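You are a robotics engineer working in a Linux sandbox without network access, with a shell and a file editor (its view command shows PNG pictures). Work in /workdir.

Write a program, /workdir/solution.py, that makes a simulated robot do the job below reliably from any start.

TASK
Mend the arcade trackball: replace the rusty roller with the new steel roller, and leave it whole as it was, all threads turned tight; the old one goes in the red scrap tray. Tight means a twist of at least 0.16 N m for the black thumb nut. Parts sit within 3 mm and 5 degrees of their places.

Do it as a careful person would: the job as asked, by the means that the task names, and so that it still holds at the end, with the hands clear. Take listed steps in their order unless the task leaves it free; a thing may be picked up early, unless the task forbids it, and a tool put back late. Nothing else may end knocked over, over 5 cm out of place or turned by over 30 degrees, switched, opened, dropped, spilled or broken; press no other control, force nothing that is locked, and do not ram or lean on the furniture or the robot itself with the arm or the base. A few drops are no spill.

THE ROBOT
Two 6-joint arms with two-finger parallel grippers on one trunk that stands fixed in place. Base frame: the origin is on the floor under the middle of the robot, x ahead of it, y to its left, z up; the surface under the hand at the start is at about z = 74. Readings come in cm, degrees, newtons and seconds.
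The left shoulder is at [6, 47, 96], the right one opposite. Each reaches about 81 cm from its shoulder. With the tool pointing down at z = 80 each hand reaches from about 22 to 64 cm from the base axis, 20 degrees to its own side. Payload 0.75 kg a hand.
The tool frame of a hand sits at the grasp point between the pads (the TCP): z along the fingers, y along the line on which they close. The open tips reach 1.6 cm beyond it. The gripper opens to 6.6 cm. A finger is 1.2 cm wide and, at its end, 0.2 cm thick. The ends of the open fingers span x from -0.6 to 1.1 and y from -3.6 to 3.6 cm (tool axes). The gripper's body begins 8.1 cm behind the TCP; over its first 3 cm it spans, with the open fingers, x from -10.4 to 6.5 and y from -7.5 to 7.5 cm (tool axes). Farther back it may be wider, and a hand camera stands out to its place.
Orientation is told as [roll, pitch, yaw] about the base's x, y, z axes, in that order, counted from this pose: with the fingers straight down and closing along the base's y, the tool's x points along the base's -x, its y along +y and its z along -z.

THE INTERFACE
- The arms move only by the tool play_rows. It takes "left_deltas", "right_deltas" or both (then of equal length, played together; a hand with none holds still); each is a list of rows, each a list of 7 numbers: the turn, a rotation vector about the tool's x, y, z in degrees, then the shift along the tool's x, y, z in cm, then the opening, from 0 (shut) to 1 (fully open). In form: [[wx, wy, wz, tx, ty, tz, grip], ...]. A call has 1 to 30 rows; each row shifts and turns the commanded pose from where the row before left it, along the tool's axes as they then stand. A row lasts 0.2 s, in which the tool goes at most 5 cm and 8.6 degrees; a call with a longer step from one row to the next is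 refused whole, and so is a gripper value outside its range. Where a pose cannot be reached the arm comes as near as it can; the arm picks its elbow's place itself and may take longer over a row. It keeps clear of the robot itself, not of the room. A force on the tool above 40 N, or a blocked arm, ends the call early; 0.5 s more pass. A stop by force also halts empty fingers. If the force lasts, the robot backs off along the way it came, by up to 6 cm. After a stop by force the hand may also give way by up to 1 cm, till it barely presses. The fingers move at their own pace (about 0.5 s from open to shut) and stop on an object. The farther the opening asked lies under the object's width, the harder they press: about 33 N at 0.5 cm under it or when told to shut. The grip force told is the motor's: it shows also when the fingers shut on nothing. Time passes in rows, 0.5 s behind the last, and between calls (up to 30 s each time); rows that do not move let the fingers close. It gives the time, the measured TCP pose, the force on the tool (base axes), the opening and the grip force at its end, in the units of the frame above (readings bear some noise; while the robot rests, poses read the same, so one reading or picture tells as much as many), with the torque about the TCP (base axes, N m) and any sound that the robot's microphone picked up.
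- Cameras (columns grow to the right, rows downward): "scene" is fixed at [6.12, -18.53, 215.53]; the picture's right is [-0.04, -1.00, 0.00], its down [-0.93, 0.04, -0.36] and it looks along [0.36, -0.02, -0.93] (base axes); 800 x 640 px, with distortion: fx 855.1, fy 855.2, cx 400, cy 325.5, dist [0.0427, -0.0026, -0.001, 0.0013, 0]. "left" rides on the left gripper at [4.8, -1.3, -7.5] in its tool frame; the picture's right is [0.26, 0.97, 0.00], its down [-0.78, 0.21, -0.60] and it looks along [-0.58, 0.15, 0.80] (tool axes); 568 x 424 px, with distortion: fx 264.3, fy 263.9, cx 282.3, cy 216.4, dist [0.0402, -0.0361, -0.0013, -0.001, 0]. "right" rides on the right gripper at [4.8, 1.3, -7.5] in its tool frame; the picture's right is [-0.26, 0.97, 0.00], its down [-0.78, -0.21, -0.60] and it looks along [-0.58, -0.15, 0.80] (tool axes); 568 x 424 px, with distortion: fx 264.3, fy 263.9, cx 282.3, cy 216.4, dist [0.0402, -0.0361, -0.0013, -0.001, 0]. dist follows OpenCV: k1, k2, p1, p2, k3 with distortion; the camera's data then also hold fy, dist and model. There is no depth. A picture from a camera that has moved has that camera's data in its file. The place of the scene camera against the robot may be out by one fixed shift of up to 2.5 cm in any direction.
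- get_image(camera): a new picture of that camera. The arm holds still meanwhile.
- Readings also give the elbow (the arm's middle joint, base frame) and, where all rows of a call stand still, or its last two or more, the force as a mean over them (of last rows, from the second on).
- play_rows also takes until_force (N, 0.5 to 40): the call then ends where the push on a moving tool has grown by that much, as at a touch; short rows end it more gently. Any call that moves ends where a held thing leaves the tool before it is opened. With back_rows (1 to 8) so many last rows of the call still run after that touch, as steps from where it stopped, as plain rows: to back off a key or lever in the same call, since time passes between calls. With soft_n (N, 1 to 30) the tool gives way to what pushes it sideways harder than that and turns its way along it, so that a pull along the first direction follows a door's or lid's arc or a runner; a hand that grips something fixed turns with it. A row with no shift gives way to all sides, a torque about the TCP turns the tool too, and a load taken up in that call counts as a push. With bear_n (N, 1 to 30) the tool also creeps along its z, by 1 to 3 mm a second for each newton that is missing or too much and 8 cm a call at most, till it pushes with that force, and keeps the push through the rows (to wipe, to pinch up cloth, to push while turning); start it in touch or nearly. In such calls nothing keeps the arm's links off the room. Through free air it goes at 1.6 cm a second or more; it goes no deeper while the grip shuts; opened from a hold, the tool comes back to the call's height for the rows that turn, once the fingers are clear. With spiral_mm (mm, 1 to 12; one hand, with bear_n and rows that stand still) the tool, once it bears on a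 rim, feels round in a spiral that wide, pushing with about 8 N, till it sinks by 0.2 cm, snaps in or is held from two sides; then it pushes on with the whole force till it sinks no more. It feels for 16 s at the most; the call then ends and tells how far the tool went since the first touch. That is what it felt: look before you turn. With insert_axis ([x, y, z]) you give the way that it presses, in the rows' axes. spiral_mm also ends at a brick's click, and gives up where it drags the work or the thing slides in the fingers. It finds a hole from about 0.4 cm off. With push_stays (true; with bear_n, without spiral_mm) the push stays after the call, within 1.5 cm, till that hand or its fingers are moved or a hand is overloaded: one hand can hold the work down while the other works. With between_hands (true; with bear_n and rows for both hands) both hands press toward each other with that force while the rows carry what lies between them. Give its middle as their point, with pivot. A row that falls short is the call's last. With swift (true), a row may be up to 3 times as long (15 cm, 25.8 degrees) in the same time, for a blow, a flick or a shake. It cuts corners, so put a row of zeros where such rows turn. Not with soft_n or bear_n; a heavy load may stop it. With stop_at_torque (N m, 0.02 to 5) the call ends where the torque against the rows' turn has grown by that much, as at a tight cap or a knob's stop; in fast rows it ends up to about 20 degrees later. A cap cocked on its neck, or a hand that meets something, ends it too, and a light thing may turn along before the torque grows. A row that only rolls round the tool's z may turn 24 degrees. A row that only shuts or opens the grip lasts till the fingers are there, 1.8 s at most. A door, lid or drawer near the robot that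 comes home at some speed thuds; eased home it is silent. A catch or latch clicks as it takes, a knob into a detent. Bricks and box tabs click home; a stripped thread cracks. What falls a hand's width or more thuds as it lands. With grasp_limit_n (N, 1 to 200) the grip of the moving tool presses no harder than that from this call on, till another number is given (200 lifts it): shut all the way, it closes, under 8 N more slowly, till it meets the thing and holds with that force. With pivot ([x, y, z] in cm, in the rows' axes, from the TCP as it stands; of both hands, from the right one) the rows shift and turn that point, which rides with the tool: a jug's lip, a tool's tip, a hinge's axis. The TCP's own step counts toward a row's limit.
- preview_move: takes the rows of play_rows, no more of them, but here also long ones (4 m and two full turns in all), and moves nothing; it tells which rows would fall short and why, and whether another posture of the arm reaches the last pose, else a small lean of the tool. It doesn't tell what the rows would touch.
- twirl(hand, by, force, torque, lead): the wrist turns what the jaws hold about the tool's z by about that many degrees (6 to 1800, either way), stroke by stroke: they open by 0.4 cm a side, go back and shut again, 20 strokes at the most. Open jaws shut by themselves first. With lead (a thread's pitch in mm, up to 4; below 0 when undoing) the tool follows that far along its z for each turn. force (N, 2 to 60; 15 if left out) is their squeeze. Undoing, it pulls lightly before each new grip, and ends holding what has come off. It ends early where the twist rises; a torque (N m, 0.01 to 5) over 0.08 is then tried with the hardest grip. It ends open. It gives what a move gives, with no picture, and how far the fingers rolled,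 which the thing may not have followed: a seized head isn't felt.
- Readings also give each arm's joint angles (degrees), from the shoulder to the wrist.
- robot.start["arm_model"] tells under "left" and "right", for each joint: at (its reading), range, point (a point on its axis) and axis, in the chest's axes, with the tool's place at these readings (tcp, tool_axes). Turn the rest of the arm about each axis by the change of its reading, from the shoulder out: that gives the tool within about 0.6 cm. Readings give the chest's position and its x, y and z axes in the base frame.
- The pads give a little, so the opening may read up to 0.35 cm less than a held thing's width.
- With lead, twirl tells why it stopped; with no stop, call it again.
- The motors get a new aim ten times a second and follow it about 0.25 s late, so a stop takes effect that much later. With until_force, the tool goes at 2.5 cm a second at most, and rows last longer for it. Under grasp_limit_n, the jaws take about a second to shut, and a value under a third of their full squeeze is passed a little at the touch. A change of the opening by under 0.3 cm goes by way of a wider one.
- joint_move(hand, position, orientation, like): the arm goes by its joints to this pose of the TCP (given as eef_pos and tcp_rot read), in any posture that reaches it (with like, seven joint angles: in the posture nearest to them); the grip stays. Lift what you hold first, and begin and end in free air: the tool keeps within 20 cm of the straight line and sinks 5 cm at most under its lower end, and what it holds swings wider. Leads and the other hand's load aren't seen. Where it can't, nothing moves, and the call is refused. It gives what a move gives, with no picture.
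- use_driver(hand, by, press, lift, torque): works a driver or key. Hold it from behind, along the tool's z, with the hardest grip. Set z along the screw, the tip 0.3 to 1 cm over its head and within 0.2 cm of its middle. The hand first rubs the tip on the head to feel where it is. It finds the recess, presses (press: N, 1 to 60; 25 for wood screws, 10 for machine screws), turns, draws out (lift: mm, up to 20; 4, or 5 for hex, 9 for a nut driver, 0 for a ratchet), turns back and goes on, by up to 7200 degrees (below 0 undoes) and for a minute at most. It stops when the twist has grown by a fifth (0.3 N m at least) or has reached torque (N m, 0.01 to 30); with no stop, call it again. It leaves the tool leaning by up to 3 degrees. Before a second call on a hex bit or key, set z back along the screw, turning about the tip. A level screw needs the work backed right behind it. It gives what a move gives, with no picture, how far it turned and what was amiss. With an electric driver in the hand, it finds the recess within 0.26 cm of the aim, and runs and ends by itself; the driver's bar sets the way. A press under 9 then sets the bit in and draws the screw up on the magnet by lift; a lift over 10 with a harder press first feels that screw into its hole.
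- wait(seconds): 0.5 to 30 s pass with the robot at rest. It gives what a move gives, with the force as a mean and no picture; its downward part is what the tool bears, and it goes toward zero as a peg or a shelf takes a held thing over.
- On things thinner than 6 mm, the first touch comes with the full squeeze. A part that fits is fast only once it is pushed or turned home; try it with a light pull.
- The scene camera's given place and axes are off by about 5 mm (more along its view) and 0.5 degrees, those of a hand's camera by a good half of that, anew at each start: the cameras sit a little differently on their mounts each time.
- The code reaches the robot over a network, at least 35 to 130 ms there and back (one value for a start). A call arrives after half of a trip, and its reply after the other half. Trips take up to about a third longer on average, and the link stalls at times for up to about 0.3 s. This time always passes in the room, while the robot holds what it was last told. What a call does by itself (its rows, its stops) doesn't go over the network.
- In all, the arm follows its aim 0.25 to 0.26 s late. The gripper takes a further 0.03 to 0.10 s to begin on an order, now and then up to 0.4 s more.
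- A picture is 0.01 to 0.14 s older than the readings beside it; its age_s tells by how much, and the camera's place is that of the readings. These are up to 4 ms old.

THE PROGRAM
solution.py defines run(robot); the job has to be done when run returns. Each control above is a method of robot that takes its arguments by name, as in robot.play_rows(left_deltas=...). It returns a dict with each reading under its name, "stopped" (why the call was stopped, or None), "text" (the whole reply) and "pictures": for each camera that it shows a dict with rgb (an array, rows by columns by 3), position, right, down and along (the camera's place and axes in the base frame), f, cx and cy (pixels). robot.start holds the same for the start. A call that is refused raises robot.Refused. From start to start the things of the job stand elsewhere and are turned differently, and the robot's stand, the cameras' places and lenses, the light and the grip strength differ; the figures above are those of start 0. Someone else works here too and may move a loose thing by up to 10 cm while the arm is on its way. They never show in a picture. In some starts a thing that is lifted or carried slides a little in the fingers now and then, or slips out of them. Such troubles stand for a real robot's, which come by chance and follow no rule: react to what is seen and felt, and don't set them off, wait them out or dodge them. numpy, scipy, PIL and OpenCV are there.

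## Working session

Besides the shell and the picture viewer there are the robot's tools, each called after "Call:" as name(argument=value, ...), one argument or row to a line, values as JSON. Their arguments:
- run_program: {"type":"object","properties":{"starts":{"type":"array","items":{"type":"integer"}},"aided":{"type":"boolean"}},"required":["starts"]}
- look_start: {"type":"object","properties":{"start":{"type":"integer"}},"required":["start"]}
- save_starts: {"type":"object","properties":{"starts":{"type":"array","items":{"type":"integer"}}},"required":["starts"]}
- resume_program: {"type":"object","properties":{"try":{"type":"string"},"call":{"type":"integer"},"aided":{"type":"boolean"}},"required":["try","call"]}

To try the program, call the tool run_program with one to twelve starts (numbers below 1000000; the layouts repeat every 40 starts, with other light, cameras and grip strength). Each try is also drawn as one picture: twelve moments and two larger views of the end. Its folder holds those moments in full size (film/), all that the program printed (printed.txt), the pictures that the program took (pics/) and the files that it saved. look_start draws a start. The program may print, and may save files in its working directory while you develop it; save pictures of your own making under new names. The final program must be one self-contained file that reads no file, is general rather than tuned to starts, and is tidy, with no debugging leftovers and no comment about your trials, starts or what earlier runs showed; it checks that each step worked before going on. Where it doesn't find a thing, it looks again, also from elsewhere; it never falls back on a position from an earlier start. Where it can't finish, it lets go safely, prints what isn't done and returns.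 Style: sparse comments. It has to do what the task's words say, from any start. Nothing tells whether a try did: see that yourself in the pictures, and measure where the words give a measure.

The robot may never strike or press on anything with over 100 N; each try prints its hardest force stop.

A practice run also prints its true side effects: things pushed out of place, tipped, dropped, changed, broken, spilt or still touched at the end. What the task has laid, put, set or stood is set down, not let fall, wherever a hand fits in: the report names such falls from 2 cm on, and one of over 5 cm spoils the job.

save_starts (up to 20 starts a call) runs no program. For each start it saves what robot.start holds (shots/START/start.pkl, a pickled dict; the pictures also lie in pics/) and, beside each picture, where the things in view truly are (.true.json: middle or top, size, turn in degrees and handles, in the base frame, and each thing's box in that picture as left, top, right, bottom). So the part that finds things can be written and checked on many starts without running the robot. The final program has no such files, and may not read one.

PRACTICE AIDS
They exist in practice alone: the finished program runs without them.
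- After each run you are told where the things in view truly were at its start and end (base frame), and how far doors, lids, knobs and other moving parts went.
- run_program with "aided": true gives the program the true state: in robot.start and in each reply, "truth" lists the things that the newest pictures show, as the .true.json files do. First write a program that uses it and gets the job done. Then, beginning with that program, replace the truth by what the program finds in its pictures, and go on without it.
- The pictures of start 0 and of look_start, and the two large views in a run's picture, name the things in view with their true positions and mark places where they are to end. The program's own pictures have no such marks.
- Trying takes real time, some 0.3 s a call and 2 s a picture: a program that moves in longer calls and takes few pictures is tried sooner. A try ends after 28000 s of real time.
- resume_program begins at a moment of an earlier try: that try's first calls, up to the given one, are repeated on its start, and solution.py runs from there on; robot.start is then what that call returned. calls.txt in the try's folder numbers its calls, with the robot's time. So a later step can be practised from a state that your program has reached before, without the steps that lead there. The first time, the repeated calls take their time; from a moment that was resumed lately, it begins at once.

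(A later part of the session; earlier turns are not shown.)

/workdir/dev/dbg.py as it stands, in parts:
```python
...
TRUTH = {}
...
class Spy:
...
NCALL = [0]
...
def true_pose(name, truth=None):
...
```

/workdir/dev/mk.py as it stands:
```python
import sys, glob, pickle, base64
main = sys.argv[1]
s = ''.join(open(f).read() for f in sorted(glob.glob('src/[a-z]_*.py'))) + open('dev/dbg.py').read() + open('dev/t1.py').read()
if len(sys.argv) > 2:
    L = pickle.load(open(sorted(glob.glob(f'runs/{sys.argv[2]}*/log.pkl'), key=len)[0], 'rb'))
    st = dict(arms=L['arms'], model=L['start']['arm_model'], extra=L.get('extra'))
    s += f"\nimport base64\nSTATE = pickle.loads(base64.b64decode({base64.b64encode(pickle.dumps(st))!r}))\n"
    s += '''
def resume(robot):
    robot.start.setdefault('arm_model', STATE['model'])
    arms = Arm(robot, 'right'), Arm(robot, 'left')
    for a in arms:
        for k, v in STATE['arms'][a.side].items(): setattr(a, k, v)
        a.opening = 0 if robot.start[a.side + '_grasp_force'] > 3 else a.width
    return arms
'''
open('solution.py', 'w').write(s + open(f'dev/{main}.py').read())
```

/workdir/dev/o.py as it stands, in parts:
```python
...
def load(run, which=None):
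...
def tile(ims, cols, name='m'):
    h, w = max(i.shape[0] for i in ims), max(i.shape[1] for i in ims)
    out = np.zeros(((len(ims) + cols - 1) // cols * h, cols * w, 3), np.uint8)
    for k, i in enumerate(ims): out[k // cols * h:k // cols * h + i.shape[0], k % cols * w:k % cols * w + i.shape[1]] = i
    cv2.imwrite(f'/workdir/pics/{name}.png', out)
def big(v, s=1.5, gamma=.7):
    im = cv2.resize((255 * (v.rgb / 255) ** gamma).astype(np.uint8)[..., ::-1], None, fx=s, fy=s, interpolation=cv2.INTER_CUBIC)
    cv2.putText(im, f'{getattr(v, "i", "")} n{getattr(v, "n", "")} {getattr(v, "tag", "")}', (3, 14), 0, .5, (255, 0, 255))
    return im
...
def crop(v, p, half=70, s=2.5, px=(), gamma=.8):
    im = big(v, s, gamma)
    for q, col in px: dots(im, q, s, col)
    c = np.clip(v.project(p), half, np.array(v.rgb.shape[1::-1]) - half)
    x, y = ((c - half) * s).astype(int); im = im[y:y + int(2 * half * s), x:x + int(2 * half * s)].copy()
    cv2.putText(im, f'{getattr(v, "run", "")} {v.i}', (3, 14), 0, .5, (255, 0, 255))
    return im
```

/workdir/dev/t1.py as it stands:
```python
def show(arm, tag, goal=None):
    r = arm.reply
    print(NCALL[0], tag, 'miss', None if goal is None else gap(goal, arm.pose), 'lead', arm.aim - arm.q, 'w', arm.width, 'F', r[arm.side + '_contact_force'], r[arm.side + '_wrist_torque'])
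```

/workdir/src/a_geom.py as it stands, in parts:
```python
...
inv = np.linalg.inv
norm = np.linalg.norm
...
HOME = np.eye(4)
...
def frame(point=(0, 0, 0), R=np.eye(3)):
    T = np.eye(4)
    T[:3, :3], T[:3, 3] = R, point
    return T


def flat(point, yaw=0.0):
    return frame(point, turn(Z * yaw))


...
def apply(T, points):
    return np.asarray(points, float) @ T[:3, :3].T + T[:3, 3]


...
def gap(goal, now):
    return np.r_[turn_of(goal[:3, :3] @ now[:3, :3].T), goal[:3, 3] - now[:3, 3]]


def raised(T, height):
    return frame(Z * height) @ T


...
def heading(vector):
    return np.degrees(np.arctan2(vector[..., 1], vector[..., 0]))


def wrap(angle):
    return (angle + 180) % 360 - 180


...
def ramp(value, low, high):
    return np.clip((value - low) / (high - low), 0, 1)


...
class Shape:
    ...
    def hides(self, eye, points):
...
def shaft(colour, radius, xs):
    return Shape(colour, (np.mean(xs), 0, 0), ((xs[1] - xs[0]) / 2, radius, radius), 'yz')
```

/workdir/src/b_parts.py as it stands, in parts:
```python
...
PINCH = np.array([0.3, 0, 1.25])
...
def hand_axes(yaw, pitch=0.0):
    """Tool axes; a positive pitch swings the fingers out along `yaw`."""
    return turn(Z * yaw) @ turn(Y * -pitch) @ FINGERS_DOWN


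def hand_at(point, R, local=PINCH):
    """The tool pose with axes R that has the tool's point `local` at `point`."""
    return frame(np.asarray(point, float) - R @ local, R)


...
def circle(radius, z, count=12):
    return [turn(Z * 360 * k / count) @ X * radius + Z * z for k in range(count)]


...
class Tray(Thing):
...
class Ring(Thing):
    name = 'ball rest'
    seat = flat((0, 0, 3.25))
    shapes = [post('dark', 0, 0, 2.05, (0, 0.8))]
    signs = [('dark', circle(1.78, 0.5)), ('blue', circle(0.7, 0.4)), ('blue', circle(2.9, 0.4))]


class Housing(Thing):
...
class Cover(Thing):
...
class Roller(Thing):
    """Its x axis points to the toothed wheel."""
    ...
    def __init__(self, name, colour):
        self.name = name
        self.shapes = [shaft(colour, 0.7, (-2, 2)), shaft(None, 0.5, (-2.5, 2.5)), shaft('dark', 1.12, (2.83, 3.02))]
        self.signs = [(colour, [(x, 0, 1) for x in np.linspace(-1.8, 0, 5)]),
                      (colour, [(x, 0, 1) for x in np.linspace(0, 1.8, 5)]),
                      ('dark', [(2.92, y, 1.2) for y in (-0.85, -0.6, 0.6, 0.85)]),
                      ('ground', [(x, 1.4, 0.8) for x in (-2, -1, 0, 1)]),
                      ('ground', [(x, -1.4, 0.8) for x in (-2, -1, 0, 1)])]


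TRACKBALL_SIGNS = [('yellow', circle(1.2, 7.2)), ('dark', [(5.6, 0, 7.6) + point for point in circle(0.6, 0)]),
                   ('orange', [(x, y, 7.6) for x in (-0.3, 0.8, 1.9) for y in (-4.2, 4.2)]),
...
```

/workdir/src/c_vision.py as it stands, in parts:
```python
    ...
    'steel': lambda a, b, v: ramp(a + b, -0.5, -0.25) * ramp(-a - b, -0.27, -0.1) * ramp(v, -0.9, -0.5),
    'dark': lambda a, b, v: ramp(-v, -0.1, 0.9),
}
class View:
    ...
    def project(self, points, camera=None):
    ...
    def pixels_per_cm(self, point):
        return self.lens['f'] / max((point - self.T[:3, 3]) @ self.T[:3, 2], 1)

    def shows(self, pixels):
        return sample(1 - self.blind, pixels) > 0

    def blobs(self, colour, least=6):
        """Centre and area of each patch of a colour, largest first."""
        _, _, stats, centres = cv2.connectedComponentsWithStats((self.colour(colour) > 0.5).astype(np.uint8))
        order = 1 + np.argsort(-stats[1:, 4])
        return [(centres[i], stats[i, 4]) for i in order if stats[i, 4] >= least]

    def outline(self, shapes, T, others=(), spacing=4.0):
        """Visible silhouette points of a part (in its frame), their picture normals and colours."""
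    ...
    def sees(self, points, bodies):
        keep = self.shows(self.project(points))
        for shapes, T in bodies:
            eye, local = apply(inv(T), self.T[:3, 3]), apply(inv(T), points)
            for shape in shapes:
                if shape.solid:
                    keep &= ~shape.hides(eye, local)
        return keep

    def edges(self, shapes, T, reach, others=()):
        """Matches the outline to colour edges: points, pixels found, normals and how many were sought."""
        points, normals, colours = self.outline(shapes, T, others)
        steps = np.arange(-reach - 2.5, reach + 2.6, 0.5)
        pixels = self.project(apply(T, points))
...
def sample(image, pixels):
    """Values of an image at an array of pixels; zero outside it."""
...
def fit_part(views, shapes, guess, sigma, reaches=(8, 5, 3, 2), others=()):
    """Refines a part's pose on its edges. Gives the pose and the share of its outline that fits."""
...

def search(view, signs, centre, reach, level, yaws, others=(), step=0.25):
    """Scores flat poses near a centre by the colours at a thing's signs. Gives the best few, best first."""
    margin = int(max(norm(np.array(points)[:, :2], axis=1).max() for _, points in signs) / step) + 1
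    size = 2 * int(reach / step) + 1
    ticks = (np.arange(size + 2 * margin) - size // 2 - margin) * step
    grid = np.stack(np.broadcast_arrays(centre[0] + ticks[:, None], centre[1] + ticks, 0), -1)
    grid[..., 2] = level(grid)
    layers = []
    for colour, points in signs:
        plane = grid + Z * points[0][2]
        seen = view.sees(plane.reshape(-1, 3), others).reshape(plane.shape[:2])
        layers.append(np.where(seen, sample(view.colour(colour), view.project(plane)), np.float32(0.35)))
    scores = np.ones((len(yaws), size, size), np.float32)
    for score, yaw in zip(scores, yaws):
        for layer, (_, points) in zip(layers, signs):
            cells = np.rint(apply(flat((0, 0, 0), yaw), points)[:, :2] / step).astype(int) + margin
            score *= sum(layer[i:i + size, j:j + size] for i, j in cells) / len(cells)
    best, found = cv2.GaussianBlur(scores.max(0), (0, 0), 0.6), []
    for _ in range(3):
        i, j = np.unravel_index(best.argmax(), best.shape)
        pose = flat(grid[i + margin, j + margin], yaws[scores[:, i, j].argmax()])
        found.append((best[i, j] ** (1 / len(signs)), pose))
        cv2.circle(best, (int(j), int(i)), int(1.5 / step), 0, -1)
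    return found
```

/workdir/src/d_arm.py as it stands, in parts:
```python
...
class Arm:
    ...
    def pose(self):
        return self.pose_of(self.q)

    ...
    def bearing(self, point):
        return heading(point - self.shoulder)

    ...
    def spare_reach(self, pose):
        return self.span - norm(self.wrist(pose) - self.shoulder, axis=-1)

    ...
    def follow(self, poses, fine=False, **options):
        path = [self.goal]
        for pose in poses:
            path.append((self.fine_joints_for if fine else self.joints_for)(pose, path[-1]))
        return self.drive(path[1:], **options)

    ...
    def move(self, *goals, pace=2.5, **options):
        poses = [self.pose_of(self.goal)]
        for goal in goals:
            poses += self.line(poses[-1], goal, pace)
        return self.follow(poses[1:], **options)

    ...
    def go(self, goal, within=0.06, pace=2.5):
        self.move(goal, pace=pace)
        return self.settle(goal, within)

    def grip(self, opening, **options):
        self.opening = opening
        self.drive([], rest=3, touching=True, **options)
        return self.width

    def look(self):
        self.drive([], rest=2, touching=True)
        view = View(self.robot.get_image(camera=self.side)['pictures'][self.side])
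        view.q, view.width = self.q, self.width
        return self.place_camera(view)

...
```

```bash
cd /workdir && python3 - <<'E'
p='src/c_vision.py'; s=open(p).read()
a=s.index("def search(")
s=s[:a]+'''def colour_at(views, colour, points, others=()):
    """How much of a colour points have, as the mean over the views that see them."""
    total, count = np.full(len(points), 0.003), np.full(len(points), 0.01)
    for view in views:
        seen = view.sees(points, others)
        total[seen] += sample(view.colour(colour), view.project(points[seen]))
        count += seen
    return total / count


def search(views, signs, centre, reach, level, yaws, others=(), step=0.3):
    """Scores flat poses near a centre by the colours at a thing's signs. Gives the best few, best first."""
    margin = int(max(norm(np.array(points)[:, :2], axis=1).max() for _, points in signs) / step) + 1
    size = 2 * int(reach / step) + 1
    ticks = (np.arange(size + 2 * margin) - size // 2 - margin) * step
    grid = np.stack(np.broadcast_arrays(centre[0] + ticks[:, None], centre[1] + ticks, 0), -1)
    grid[..., 2] = level(grid)
    layers = {(colour, z): colour_at(views, colour, grid.reshape(-1, 3) + Z * z, others).reshape(grid.shape[:2])
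              for colour, z in {(colour, points[0][2]) for colour, points in signs}}
    scores = np.ones((len(yaws), size, size))
    for (score, yaw), (colour, points) in itertools.product(zip(scores, yaws), signs):
        cells = np.rint(apply(flat((0, 0, 0), yaw), points)[:, :2] / step).astype(int) + margin
        score *= sum(layers[colour, points[0][2]][i:i + size, j:j + size] for i, j in cells) / len(cells)
    best, found = cv2.GaussianBlur(scores.max(0), (0, 0), 0.5), []
    for _ in range(3):
        i, j = np.unravel_index(best.argmax(), best.shape)
        found.append((best[i, j], flat(grid[i + margin, j + margin], yaws[scores[:, i, j].argmax()])))
        cv2.circle(best, (int(j), int(i)), int(2.5 / step), 0, -1)
    return found


'''
s=s.replace('''        keep = self.shows(self.project(points))
        for shapes, T in bodies:
            eye, local = apply(inv(T), self.T[:3, 3]), apply(inv(T), points)
            for shape in shapes:
                if shape.solid:
                    keep &= ~shape.hides(eye, local)
        return keep
''','''        keep = self.shows(self.project(points))
        rays = points - self.T[:3, 3]
        lengths = norm(rays, axis=1)
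        for shapes, T in bodies:
            eye, local = apply(inv(T), self.T[:3, 3]), apply(inv(T), points)
            for shape in shapes:
                sight = T[:3, :3] @ (shape.centre - eye)
                near = keep & (sight @ sight - (rays @ sight / lengths) ** 2 < shape.half @ shape.half)
                if shape.solid and near.any():
                    keep[near] = ~shape.hides(eye, local[near])
        return keep
''')
open(p,'w').write(s)
p='src/b_parts.py'; s=open(p).read()
a=s.index("        self.signs = [(colour"); b=s.index("TRACKBALL_SIGNS")
s=s[:a]+'''        self.signs = [*[(colour, [(x * side, 0, 1) for x in np.linspace(0, 1.8, 5)]) for side in (-1, 1)],
                      *[('dark', [(2.92, y * side, 1.2) for y in (0.55, 0.8)]) for side in (-1, 1)],
                      ('ground', [(x, y, 0.8) for x in (-1, 0, 1, 2, 3.8) for y in (-1.5, 1.5)] + [(4, 0, 0.8)])]


'''+s[b:]
s=s.replace("[('dark', circle(1.78, 0.5)), ('blue', circle(0.7, 0.4)), ('blue', circle(2.9, 0.4))]","[('dark', circle(1.78, 0.5)), ('not dark', circle(0.7, 0.4)), ('blue', circle(2.9, 0.4))]")
open(p,'w').write(s)
E
cat > dev/d1.py <<'E'
exec(open('dev/o.py').read())
import os
R=[os.path.basename(p) for p in sorted(glob.glob('runs/02[67]_*'))]
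def level(g): return np.where((g[...,0]>-7.5)&(g[...,0]<22.5)&(abs(g[...,1])<40),0,-.8)
whole=[(Housing.shapes,HOME),(Cover.shapes,Housing.cover_seat)]
new=Roller('new roller','steel')
ims=[]
for r in R:
    V=load(r,range(21))
    for th in (new,Ring(),Tray())[:int(sys.argv[1])]:
        T=true_pose(th.name,V[-1].truth); out=[]
        t0=time.time()
        for vs,c,reach in ((V[:1],(0,0),42),(V[:19],(0,0),42),(V[19:20],T[:2,3],14),(V[20:],T[:2,3],14),(V[19:],T[:2,3],14))[:5 if th is new else 2]:
            F=search(vs,th.signs,c,reach,level,th.yaws,whole)
            good=[s for s,P in F if norm((P-T)[:2,3])<1.5 and (th is not new or abs(wrap(heading(P[:3,0])-heading(T[:3,0])))<20)]; bad=[s for s,P in F if s not in good]
            out.append('%.2f/%.2f'%(max(good,default=0),max(bad)))
        print(r[9:].rjust(2),th.name[:4],*out,'%.1f'%(time.time()-t0),end=' | ')
    print()
    g=np.stack(np.broadcast_arrays(np.arange(24,-28,-.3)[:,None],np.arange(45,-45,-.3),0),-1); g[...,2]=level(g)+.5
    ims.append(np.dstack([(255*colour_at(V[:19],c,g.reshape(-1,3),whole).reshape(g.shape[:2])).clip(0,255).astype(np.uint8) for c in('blue','wood','red')]))
tile([cv2.resize(i,None,fx=1.5,fy=1.5) for i in ims],3)
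E
python3 dev/d1.py 3
```

```text
13 new  0.70/0.31 0.77/0.27 0.94/0.28 0.77/0.06 0.82/0.27 1.0 | 13 ball 0.55/0.25 0.65/0.29 0.7 | 13 scra 0.99/0.55 0.79/0.66 0.7 | 
 2 new  0.73/0.32 0.76/0.25 0.80/0.22 0.73/0.17 0.78/0.22 0.9 |  2 ball 0.61/0.26 0.63/0.27 0.7 |  2 scra 0.99/0.55 0.80/0.60 0.7 | 
20 new  0.78/0.51 0.74/0.35 0.00/0.78 0.92/0.31 0.00/0.77 0.9 | 20 ball 0.49/0.27 0.45/0.29 0.7 | 20 scra 0.35/0.34 0.71/0.57 0.6 | 
26 new  0.60/0.30 0.43/0.15 0.80/0.29 0.92/0.34 0.86/0.34 0.9 | 26 ball 0.58/0.27 0.63/0.27 0.7 | 26 scra 0.98/0.57 0.77/0.60 0.7 | 
 0 new  0.69/0.39 0.43/0.21 0.80/0.20 0.70/0.16 0.72/0.18 0.9 |  0 ball 0.64/0.28 0.60/0.27 0.7 |  0 scra 0.99/0.55 0.79/0.62 0.7 | 
10 new  0.30/0.35 0.58/0.10 0.70/0.20 0.94/0.10 0.81/0.21 1.1 | 10 ball 0.64/0.28 0.61/0.26 0.9 | 10 scra 0.99/0.55 0.89/0.54 0.8 | 
18 new  0.50/0.25 0.54/0.19 0.68/0.10 0.74/0.24 0.72/0.25 1.0 | 18 ball 0.61/0.24 0.63/0.28 0.7 | 18 scra 0.98/0.55 0.79/0.66 0.6 | 
22 new  0.49/0.30 0.55/0.31 0.92/0.13 0.96/0.25 0.95/0.24 1.0 | 22 ball 0.58/0.31 0.62/0.27 0.7 | 22 scra 0.99/0.55 0.80/0.62 0.6 | 
36 new  0.82/0.51 0.66/0.24 0.90/0.12 0.62/0.09 0.64/0.10 1.0 | 36 ball 0.60/0.28 0.63/0.27 0.7 | 36 scra 0.99/0.55 0.81/0.59 0.7 | 
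37 new  0.37/0.31 0.66/0.24 0.91/0.33 0.76/0.15 0.83/0.17 1.0 | 37 ball 0.57/0.25 0.64/0.26 0.7 | 37 scra 0.99/0.55 0.77/0.66 0.7 | 
 8 new  0.84/0.31 0.70/0.14 0.84/0.23 0.92/0.12 0.77/0.10 0.9 |  8 ball 0.49/0.33 0.51/0.30 0.7 |  8 scra 0.98/0.55 0.82/0.59 0.7 | 
 9 new  0.00/0.44 0.62/0.11 0.92/0.24 0.88/0.24 0.91/0.19 1.0 |  9 ball 0.60/0.30 0.65/0.29 0.7 |  9 scra 0.91/0.55 0.73/0.61 0.7 | 
```

View /workdir/pics/m.png

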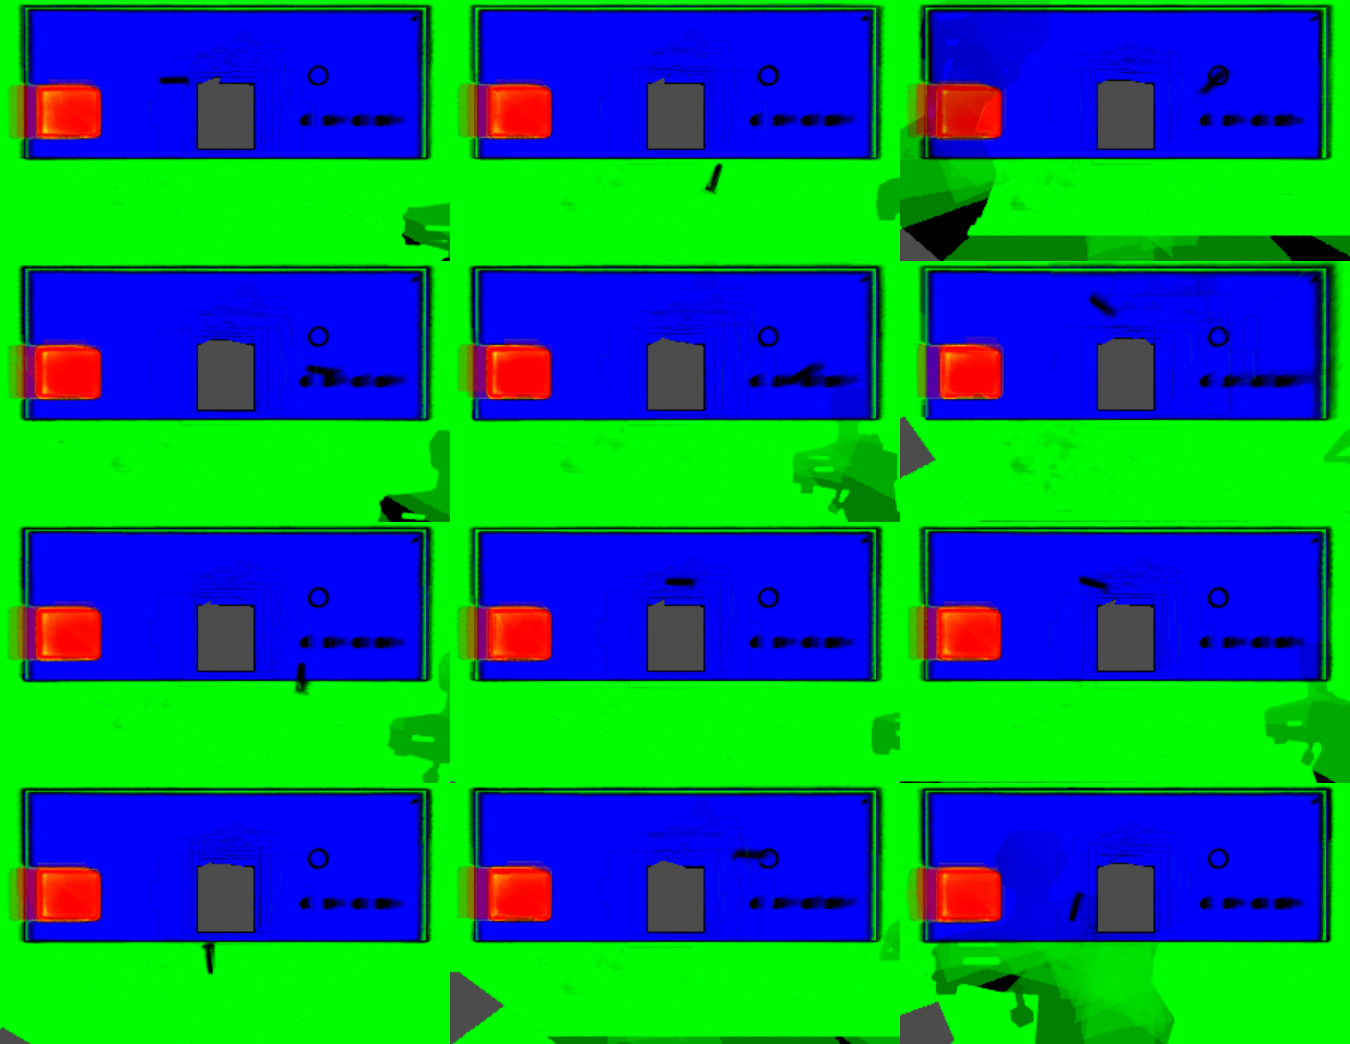

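```bash
cd /workdir && python3 - <<'E'
p='src/c_vision.py'; s=open(p).read()
a=s.index("    best, found = cv2.Gauss")
s=s[:a]+'''    found, apart = [], int(2.5 / step)
    for _ in range(3):
        k, i, j = np.unravel_index(scores.argmax(), scores.shape)
        alike = np.abs(wrap(np.array(yaws) - yaws[k])) < 90
        around = alike, slice(max(i - apart, 0), i + apart), slice(max(j - apart, 0), j + apart)
        peak = np.argwhere(scores[around] >= 0.9 * scores[k, i, j])
        yaw = yaws[k] + wrap(np.array(yaws)[alike][peak[:, 0]] - yaws[k]).mean()
        point = grid[peak[:, 1] + around[1].start + margin, peak[:, 2] + around[2].start + margin].mean(0)
        found.append((scores[k, i, j], flat(point, yaw)))
        scores[around] = 0
    return found


'''
open(p,'w').write(s)
E
cat > dev/d2.py <<'E'
exec(open('dev/o.py').read())
import os
R=[os.path.basename(p) for p in sorted(glob.glob('runs/02[67]_*'))]
def level(g): return np.where((g[...,0]>-7.5)&(g[...,0]<22.5)&(abs(g[...,1])<40),0,-.8)
whole=[(Housing.shapes,HOME),(Cover.shapes,Housing.cover_seat)]
th=Roller('new roller','steel')
rb,rw,xw,xe=map(float,sys.argv[1:5])
th.shapes=[shaft('steel',rb,(-2,2)),shaft('steel',.5,(-xe,-2)),shaft(None,.5,(2,2.5)),shaft('dark',rw,(xw-.1,xw+.1))]
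ims=[];E=[]
for r in R:
    V=load(r,lambda i,d:d['tag'] in('new','held'))
    T=true_pose(th.name,V[0].truth)
    F=search(V[:1],th.signs,T[:2,3],14,level,th.yaws,whole)
    fits=[(s,*fit_part(V[:1],th.shapes,P@th.resting,(.01,2,6,.5,.5,.2),others=whole)) for s,P in F]
    s,P,sh=max(fits,key=lambda f:f[0]*f[2])
    P2,sh2=fit_part(V[:2],th.shapes,P,(.01,3,6,.5,.5,.3),others=whole)
    P3,sh3=fit_part(V[:3],th.shapes,P2,(.01,3,6,.5,.5,.3),others=whole)
    H0=inv(V[3].hand@frame(Z*1.6))@T
    H,sh4=fit_part(V[4:5],th.shapes,V[4].hand@H0,(.01,5,1,.4,.05,.3),(12,8,5,3,2),others=whole)
    H2,sh5=fit_part(V[5:6],th.shapes,V[5].hand@H0,(.01,5,1,.4,.05,.3),(12,8,5,3,2),others=whole)
    g=lambda A,B: gap(inv(B)@A,HOME)[1:]
    E.append(np.r_[g(P3,T),sh3,g(H,V[4].hand@H0),sh4])
    print(r[9:].rjust(2),*['%.2f*%.2f'%(f[0],f[2]) for f in fits[:2]],g(P2,T),g(P3,T),'%.2f'%sh3,'held',g(H,V[4].hand@H0),'%.2f'%sh4,g(H2,V[5].hand@H0),'%.2f'%sh5)
    for v,Q in((V[2],P3),(V[4],H)):
        pts,px,_,_=v.edges(th.shapes,Q,2)
        ims.append(crop(v,Q[:3,3],100,1.6,[(v.project(apply(Q,v.outline(th.shapes,Q)[0])),(0,0,255)),(px,(0,255,0))]))
print(np.median(E,0))
tile(ims[:20],5)
E
python3 dev/d2.py .66 1.1 2.92 2.5
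```

```text
13 0.97*0.44 0.35*0.02 [ 0.6  -1.21  0.03  0.11 -0.15] [-0.29 -0.84 -0.1   0.03  0.  ] 0.61 held [ 0.88 -0.14 -0.25  0.03  0.04] 0.76 [ 1.17  0.1  -0.26  0.06  0.06] 0.66
 2 0.89*0.69 0.23*0.37 [-2.69  0.03  0.03  0.04  0.12] [-2.73  0.08  0.04  0.02  0.16] 0.58 held [-0.13 -0.25 -0.   -0.02  0.26] 0.55 [-0.17 -0.62 -0.   -0.05  0.28] 0.62
20 0.81*0.51 0.80*0.64 [ 5.78  0.48 -0.12  0.03  0.09] [ 9.58 -0.3  -0.06  0.03  0.11] 0.72 held [ 9.96 -0.66 -0.02 -0.01  0.09] 0.77 [10.27 -0.45 -0.01 -0.03  0.15] 0.89
26 0.88*0.53 0.32*0.26 [-0.54  0.18  0.02  0.08  0.11] [-4.9  -0.47 -0.05  0.08  0.16] 0.51 held [-0.59  0.18 -0.01 -0.01  0.04] 0.54 [-0.76 -0.13  0.   -0.02  0.08] 0.60
 0 0.88*0.68 0.22*0.22 [-0.62 -0.76  0.03 -0.05 -0.04] [-1.18 -1.07  0.03 -0.05 -0.03] 0.64 held [ 2.53  0.41  0.04  0.02 -0.18] 0.05 [ 2.14  0.38  0.02  0.02 -0.13] 0.08
10 0.87*0.55 0.25*0.24 [-1.16 -0.25 -0.09  0.04  0.08] [-1.04 -0.58 -0.09  0.06  0.05] 0.49 held [-1.34 -1.22  0.02 -0.   -0.02] 0.51 [-0.59 -0.28  0.01 -0.09 -0.22] 0.60
18 0.87*0.69 0.22*0.34 [ 4.82 -0.33  0.03  0.05  0.15] [ 4.57 -0.33  0.03  0.04  0.15] 0.71 held [ 4.52 -0.71  0.03 -0.04  0.21] 0.74 [ 4.68 -0.3   0.02 -0.02  0.18] 0.68
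22 0.97*0.53 0.32*0.12 [-0.1   0.89 -0.02 -0.01  0.05] [-0.68  0.58 -0.02  0.03 -0.01] 0.59 held [ 1.14 -0.43  0.03 -0.1  -0.09] 0.65 [-1.03  0.88  0.02 -0.1  -0.07] 0.47
36 0.97*0.43 0.17*0.19 [ 1.57  0.62  0.52  0.42 -0.43] [ 0.74  0.51  0.54  0.45 -0.47] 0.37 held [ 0.13 -0.31 -0.01 -0.01 -0.1 ] 0.60 [-0.12  0.07 -0.02 -0.02 -0.1 ] 0.70
37 0.97*0.58 0.50*0.27 [ 1.18 -0.31 -0.1  -0.05  0.11] [ 2.88 -0.59 -0.08 -0.03  0.17] 0.50 held [-5.79  0.23  0.03 -0.   -0.19] 0.39 [0. 0. 0. 0. 0.] 0.00
 8 0.94*0.64 0.74*0.38 [-0.87  2.13 -0.19  0.02  0.06] [-0.79  1.84 -0.19  0.04  0.06] 0.51 held [ 5.38  0.9   0.22 -0.01  0.04] 0.59 [ 7.62 -0.52 -0.19  0.01  0.17] 0.47
 9 0.97*0.62 0.31*0.27 [ 0.23  0.67  0.01 -0.05  0.09] [ 0.04  1.03  0.04 -0.03  0.01] 0.47 held [ 2.59  0.66  0.11 -0.01  0.1 ] 0.52 [ 2.91  0.89  0.09 -0.    0.16] 0.46
[-0.49 -0.32 -0.03  0.03  0.05  0.55  1.01 -0.2   0.02 -0.01  0.04  0.57]
```

View /workdir/pics/m.png

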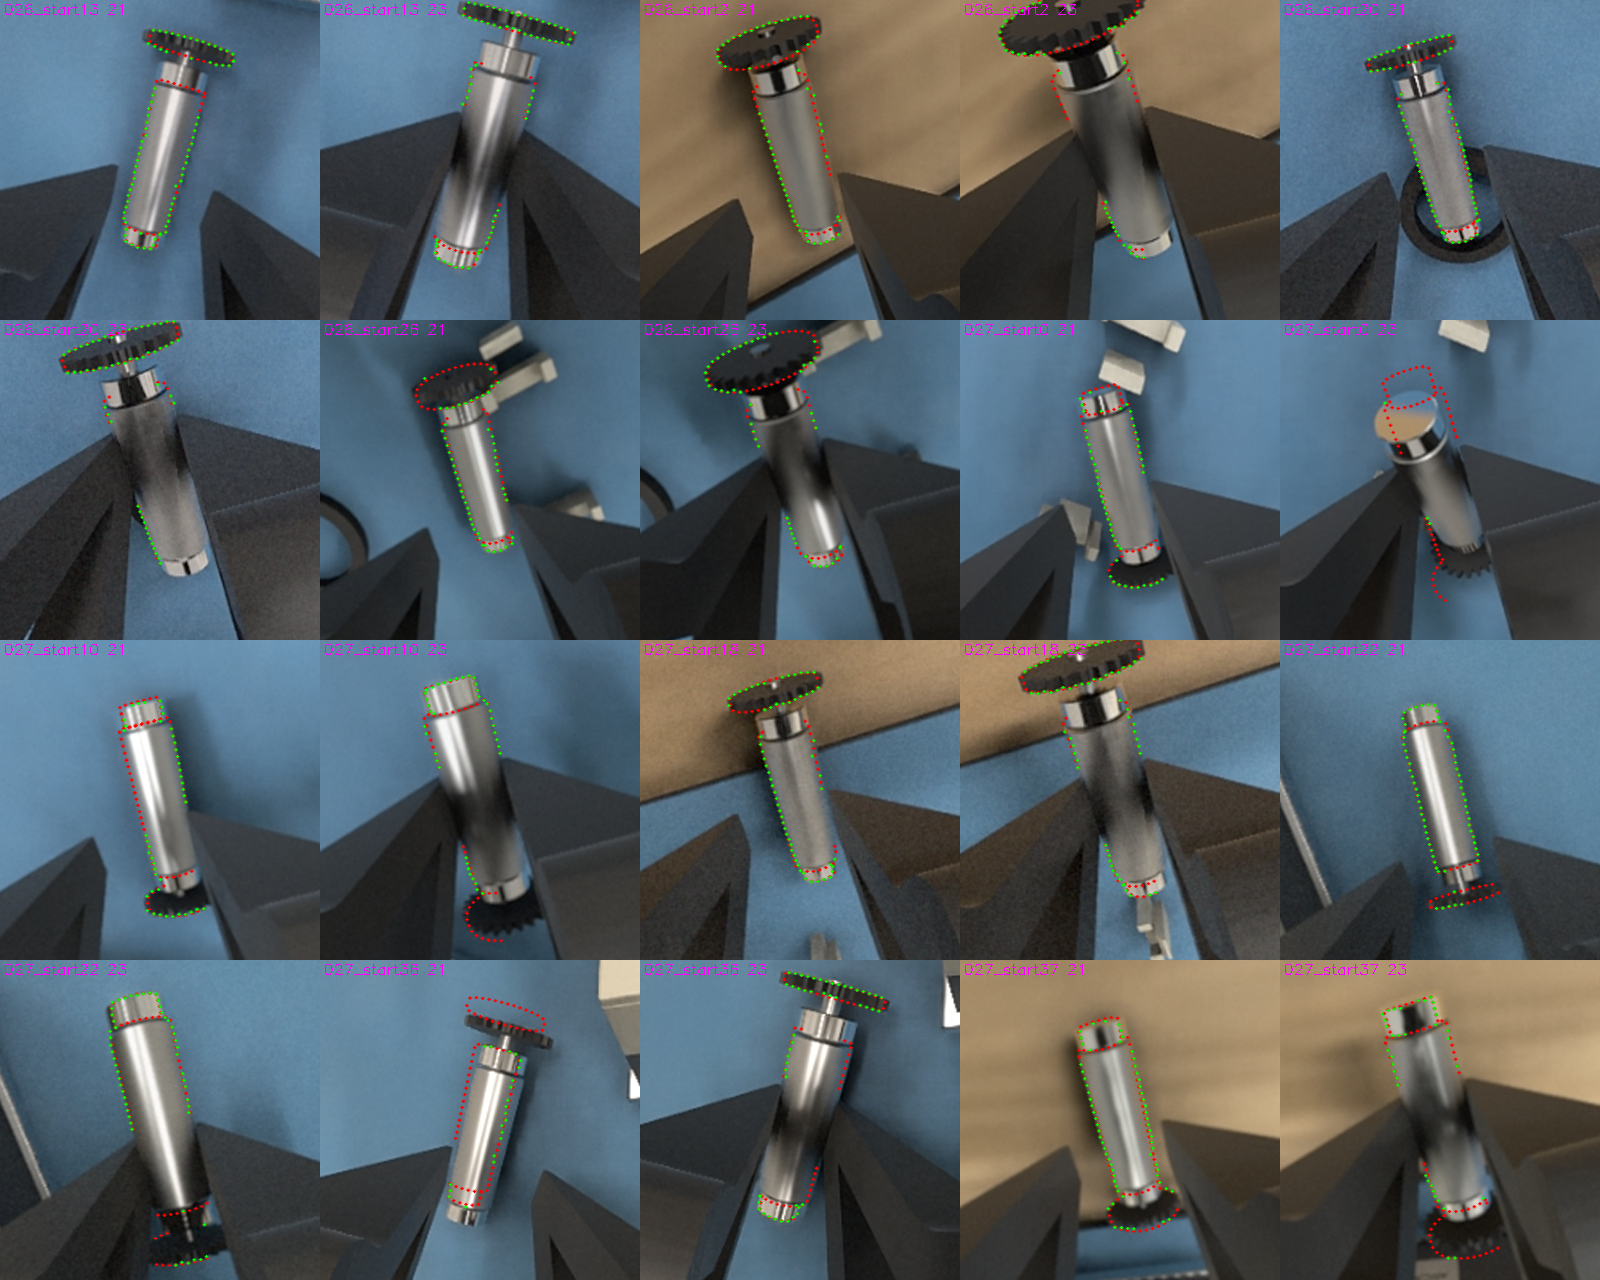

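```bash
cd /workdir && python3 - <<'E'
p='src/c_vision.py'; s=open(p).read()
s=s.replace("'dark': lambda a, b, v: ramp(-v, -0.1, 0.9),","'dark': lambda a, b, v: np.maximum(0.1 - v, 0),")
s=s.replace("total[seen] += sample(view.colour(colour), view.project(points[seen]))","total[seen] += np.clip(sample(view.colour(colour), view.project(points[seen])), 0, 1)")
s=s.replace('''        return self.lens['f'] / max((point - self.T[:3, 3]) @ self.T[:3, 2], 1)''','''        return self.lens['f'] / np.maximum((point - self.T[:3, 3]) @ self.T[:3, 2], 1)''')
s=s.replace('''    def blobs(self''','''    def bare_around(self, points):
        """How far around each point the picture shows nothing but board or table."""
        bare = cv2.morphologyEx((self.colour('ground') > 0.5).astype(np.uint8), cv2.MORPH_CLOSE, np.ones((3, 3)))
        distance = cv2.distanceTransform(bare * (1 - self.blind), cv2.DIST_L2, 3)
        return sample(distance, self.project(points)) / self.pixels_per_cm(points)

    def blobs(self''')
open(p,'w').write(s)
E
cat > /tmp/a.py <<'E'
exec(open('dev/o.py').read())
ims=[]
for r in ('027_start0','026_start26','027_start18'):
    V=load(r,range(1,21))
    for z in (.3,1.2,2.0):
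        g=np.stack(np.broadcast_arrays(np.arange(6,-11,-.1)[:,None],np.arange(-10,-35,-.1),z),-1)
        d=np.max([v.bare_around(g)*(v.pixels_per_cm(g)>7) for v in V],0)
        im=np.dstack([(d.clip(0,1)*255).astype(np.uint8)]*3); im[d<.02]=(0,0,255)
        ims.append(cv2.resize(im,None,fx=2,fy=2))
tile(ims,3)
E
python3 /tmp/a.py
```

```text
(no output)
```

View /workdir/pics/m.png

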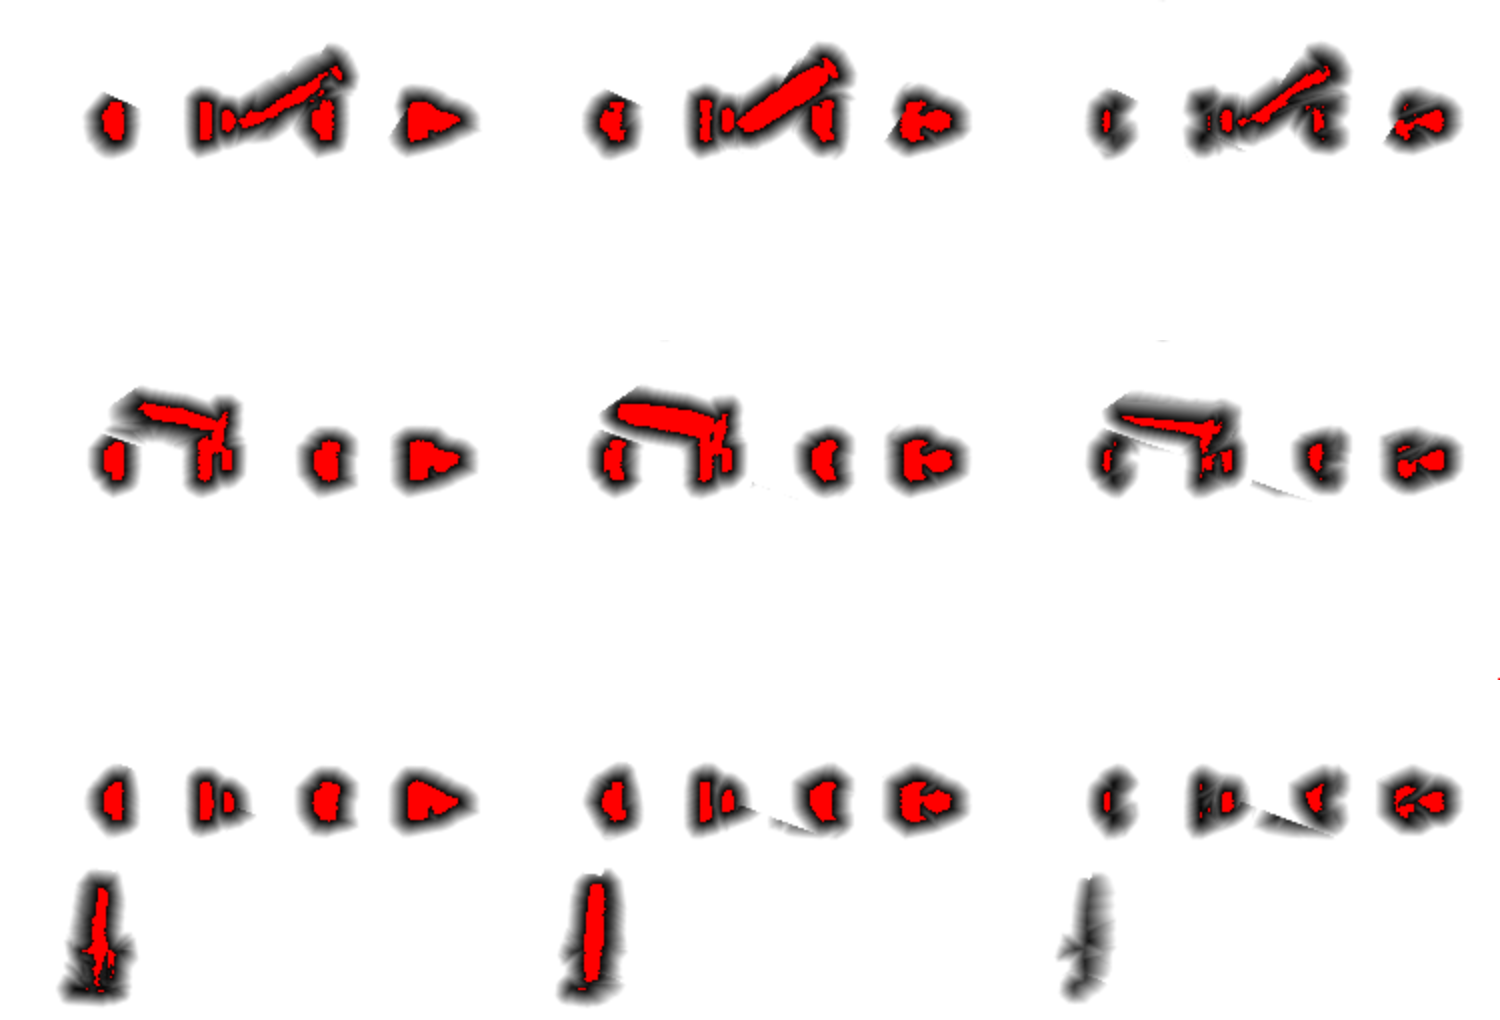

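```bash
cd /workdir && cat > dev/m13.py <<'E'
def run(robot):
    robot = Spy(robot)
    A, left = resume(robot)
    P = Housing.nut_seat[:3, 3].copy(); b = A.bearing(P)
    for lean in range(0, 30):
        at = lambda a=0, dz=0: hand_at(P + Z * dz, hand_axes(b + a, lean))
        if A.spare_reach(at(0, 1)) > 2.2: break
    print('lean', lean)
    A.opening = 3.6
    A.move(raised(A.pose, 3), at(0, 5)); A.go(at(0, 1.5)); A.go(at(0, .1), pace=.4)
    def sh(tag):
        r = A.reply
        print(NCALL[0], tag, P - apply(A.pose, PINCH), 'yaw %.1f' % (heading(A.pose[:3, 1]) - 90 - b), 'lead6 %.2f' % (A.aim - A.q)[5], A.width, r['right_grasp_force'], r['right_contact_force'], r['right_wrist_torque'], 'tz %.2f' % (A.pose[:3, 2] @ r['right_wrist_torque']), [TRUTH[k]['yaw'] for k in ('black thumb nut', 'cream trackball cover')])
    def arc(a0, a1, step=7, **k): A.follow([at(a, .1) for a in np.linspace(a0, a1, int(abs(a1 - a0) / step) + 2)[1:]], fine=True, **k)
    A.look()
    arc(0, -25); A.grip(0, grasp_limit_n=200); sh('gripped')
    for a in range(-25, -15, 2): arc(a, a + 2, touching=True); sh('loosen')
    arc(-15, 25, touching=True); sh('loose'); A.grip(3.6)
    for force in (4, 4, 6, 9, 12, 16):
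        A.grip(0, grasp_limit_n=force); sh(f'grip {force}')
        for a in (25, 15, 5): arc(a, a - 10, touching=True); sh('  tighten')
        A.grip(3.6); arc(-5, 25); arc(25, 25)
E
python3 dev/mk.py m13 027_start37; grep -n get_image runs/027_start37/calls.txt | sed -n 9,11p
```

```text
27:27 47.8 s get_image
30:30 51.8 s get_image
34:34 62.5 s get_image
```

Call:
resume_program(
  try="027_start37",
  call=30,
  aided=true,
)

```text
start 37: the program ran to its end; ended at 131 s after 59 calls; force stops 0; side effects: none; picture: runs/028_start37/film.png
truly, at the start (base frame, cm): new steel roller middle [35.1, -0.7, 74.9], turned 6.0 degrees; large yellow ball middle [46.0, -4.0, 79.6], turned -90.0 degrees; cream trackball cover middle [46.8, -4.0, 80.7], turned -90.0 degrees; black thumb nut middle [51.6, -4.0, 82.0], turned -90.0 degrees; red scrap tray top [47.5, 27.0, 75.2], turned -90.0 degrees; arcade trackball housing middle [46.9, -4.0, 78.3], turned -90.0 degrees; blue work board middle [53.5, -4.0, 75.4], turned -90.0 degrees; red scrap tray middle [47.5, 27.0, 76.0], turned -90.0 degrees
truly, at the end (base frame, cm): new steel roller middle [35.1, -0.7, 74.9], turned 6.0 degrees; large yellow ball middle [46.0, -4.0, 79.6], turned -90.0 degrees; cream trackball cover middle [46.9, -4.0, 80.7], turned -90.0 degrees; black thumb nut middle [51.6, -4.0, 82.0], turned -104.0 degrees; red scrap tray top [47.5, 27.0, 75.2], turned -90.0 degrees; arcade trackball housing middle [46.9, -4.0, 78.3], turned -90.0 degrees; blue work board middle [53.5, -4.0, 75.4], turned -90.0 degrees; keypad leaflet middle [83.9, 1.0, 87.3], turned -90.0 degrees; red scrap tray middle [47.5, 27.0, 76.0], turned -90.0 degrees; red trackball ball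 middle [48.6, 49.6, 76.4], turned 15.0 degrees; small white dish middle [48.6, 49.6, 75.0], turned 15.0 degrees
.7] [0.11, 0.0, 0.05] tz -0.02 [-70.0, -90.0]
25 grip 4 [-0.03 -0.02 -0.13] yaw 25.5 lead6 0.17 2.51 3.3 [-0.1, 1.6, 4.3] [-0.13, 0.16, 0.07] tz -0.04 [-70.0, -90.0]
26   tighten [-0.01  0.   -0.02] yaw 15.9 lead6 0.68 2.53 4.3 [-8.0, -6.6, 0.3] [0.13, -0.04, 0.02] tz -0.01 [-77.0, -90.0]
27   tighten [-0.01  0.03 -0.01] yaw 5.8 lead6 0.36 2.55 4.5 [-4.7, -4.5, -0.5] [0.08, -0.01, 0.1] tz -0.08 [-85.0, -90.0]
28   tighten [-0.11 -0.05  0.03] yaw -4.5 lead6 0.08 2.58 5.2 [5.0, 5.4, 6.2] [-0.05, 0.13, 0.03] tz -0.02 [-85.0, -90.0]
32 grip 6 [0.01 0.08 0.02] yaw 25.2 lead6 -0.34 2.53 7.2 [-2.7, -1.4, 1.4] [-0.02, 0.0, -0.05] tz 0.05 [-85.0, -90.0]
33   tighten [0.02 0.06 0.03] yaw 15.9 lead6 0.61 2.46 5.2 [-0.4, -0.9, 0.4] [0.02, -0.03, 0.06] tz -0.06 [-86.0, -90.0]
34   tighten [0.03 0.06 0.04] yaw 5.8 lead6 0.37 2.46 5.4 [-5.3, -3.6, -1.3] [0.13, -0.1, 0.09] tz -0.08 [-93.0, -90.0]
35   tighten [0.04 0.07 0.04] yaw -4.1 lead6 0.52 2.51 6.2 [1.0, 0.1, 2.2] [0.0, 0.16, 0.11] tz -0.08 [-99.0, -90.0]
39 grip 9 [ 0.02  0.08 -0.02] yaw 24.9 lead6 0.03 2.53 8.0 [-0.9, -1.3, 1.3] [-0.09, 0.1, 0.04] tz -0.02 [-99.0, -90.0]
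40   tighten [-0.01 -0.    0.03] yaw 15.6 lead6 0.77 2.53 8.0 [-4.4, -4.2, -3.2] [0.12, -0.05, 0.04] tz -0.03 [-99.0, -90.0]
41   tighten [-0.03 -0.05 -0.05] yaw 5.3 lead6 0.37 2.46 6.7 [0.6, -0.7, -0.7] [-0.06, 0.13, 0.03] tz -0.01 [-99.0, -90.0]
42   tighten [-0.05 -0.03 -0.05] yaw -4.3 lead6 0.74 2.51 7.1 [-3.9, -3.5, 0.6] [0.14, -0.09, 0.12] tz -0.10 [-99.0, -90.0]
46 grip 12 [-0.05 -0.08 -0.33] yaw 25.3 lead6 -0.05 2.53 10.9 [-8.2, -6.1, 0.0] [0.11, -0.11, -0.07] tz 0.05 [-99.0, -90.0]
47   tighten [-0.04 -0.04 -0.23] yaw 15.3 lead6 0.29 2.53 10.5 [-3.5, -3.4, 1.1] [0.1, -0.03, 0.11] tz -0.10 [-100.0, -90.0]
48   tighten [-0.01  0.   -0.19] yaw 5.2 lead6 0.17 2.46 8.9 [-4.2, -3.8, 0.5] [0.12, -0.08, 0.02] tz -0.01 [-100.0, -90.0]
49   tighten [ 0.05  0.08 -0.21] yaw -4.3 lead6 0.80 2.46 11.4 [0.4, -0.5, 7.2] [-0.15, 0.16, 0.1] tz -0.10 [-102.0, -90.0]
53 grip 16 [-0.    0.04 -0.1 ] yaw 25.0 lead6 -0.05 2.51 13.8 [-1.6, -2.2, -0.3] [-0.02, 0.03, 0.04] tz -0.03 [-102.0, -90.0]
54   tighten [ 0.01  0.07 -0.14] yaw 15.9 lead6 1.00 2.53 15.4 [-5.6, -5.4, -1.1] [0.14, -0.05, 0.12] tz -0.11 [-102.0, -90.0]
55   tighten [-0.01  0.03 -0.12] yaw 5.2 lead6 0.08 2.46 14.6 [-0.5, -1.3, -1.0] [0.0, 0.06, 0.08] tz -0.07 [-102.0, -90.0]
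56   tighten [-0.02  0.03 -0.13] yaw -3.9 lead6 1.21 2.44 14.1 [4.3, 2.5, 0.9] [-0.04, 0.14, 0.3] tz -0.28 [-104.0, -90.0]
```

```bash
cd /workdir && head -13 runs/028_start37/printed.txt; python3 - <<'E'
exec(open('dev/o.py').read())
V=load('015',lambda i,d:i in(10,12))+load('022',(0,1))+load('023',(7,))
tile([big(v,1.2) for v in V],3)
E
```

```text
lean 15
10 gripped [-0.09  0.02 -0.04] yaw -24.8 lead6 -0.04 2.39 29.6 [3.7, 3.9, 7.7] [0.06, 0.32, 0.02] tz 0.03 [-90.0, -90.0]
11 loosen [-0.07  0.01 -0.03] yaw -23.6 lead6 -0.62 2.39 30.8 [-5.3, -4.7, 0.7] [0.03, -0.32, -0.02] tz -0.00 [-89.0, -90.0]
12 loosen [-0.07  0.02 -0.03] yaw -21.5 lead6 -0.43 2.39 30.4 [-5.8, -6.0, 0.5] [0.04, -0.31, -0.07] tz 0.04 [-87.0, -90.0]
13 loosen [-0.07  0.01 -0.03] yaw -19.8 lead6 -0.69 2.39 29.7 [-3.0, -1.7, 1.7] [-0.01, -0.2, -0.07] tz 0.04 [-85.0, -90.0]
14 loosen [-0.07  0.01 -0.03] yaw -17.4 lead6 -0.24 2.39 30.5 [-2.3, -3.8, 2.9] [-0.02, -0.23, -0.03] tz -0.00 [-83.0, -90.0]
15 loosen [-0.06  0.01 -0.03] yaw -15.6 lead6 -0.42 2.39 29.8 [-4.6, -5.1, 0.9] [0.06, -0.32, -0.04] tz 0.01 [-81.0, -90.0]
16 loose [-0.04 -0.05 -0.04] yaw 24.2 lead6 -0.70 2.39 29.8 [-0.5, 0.6, 5.9] [-0.16, 0.05, -0.04] tz 0.03 [-41.0, -90.0]
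18 grip 4 [-0.07 -0.14 -0.23] yaw 24.2 lead6 -0.68 2.46 4.8 [1.3, 2.4, 3.2] [-0.05, 0.14, 0.01] tz 0.02 [-41.0, -90.0]
19   tighten [-0.09 -0.13 -0.2 ] yaw 14.7 lead6 -0.06 2.46 5.2 [-2.3, -2.6, 2.7] [0.07, 0.05, 0.0] tz 0.02 [-50.0, -90.0]
20   tighten [-0.13 -0.1  -0.15] yaw 4.6 lead6 -0.24 2.46 4.6 [-3.2, -2.8, 1.8] [0.13, -0.08, 0.07] tz -0.06 [-60.0, -90.0]
21   tighten [-0.14 -0.07 -0.14] yaw -5.2 lead6 -0.02 2.46 4.6 [1.5, 0.2, 1.7] [0.11, 0.0, 0.05] tz -0.02 [-70.0, -90.0]
25 grip 4 [-0.03 -0.02 -0.13] yaw 25.5 lead6 0.17 2.51 3.3 [-0.1, 1.6, 4.3] [-0.13, 0.16, 0.07] tz -0.04 [-70.0, -90.0]
```

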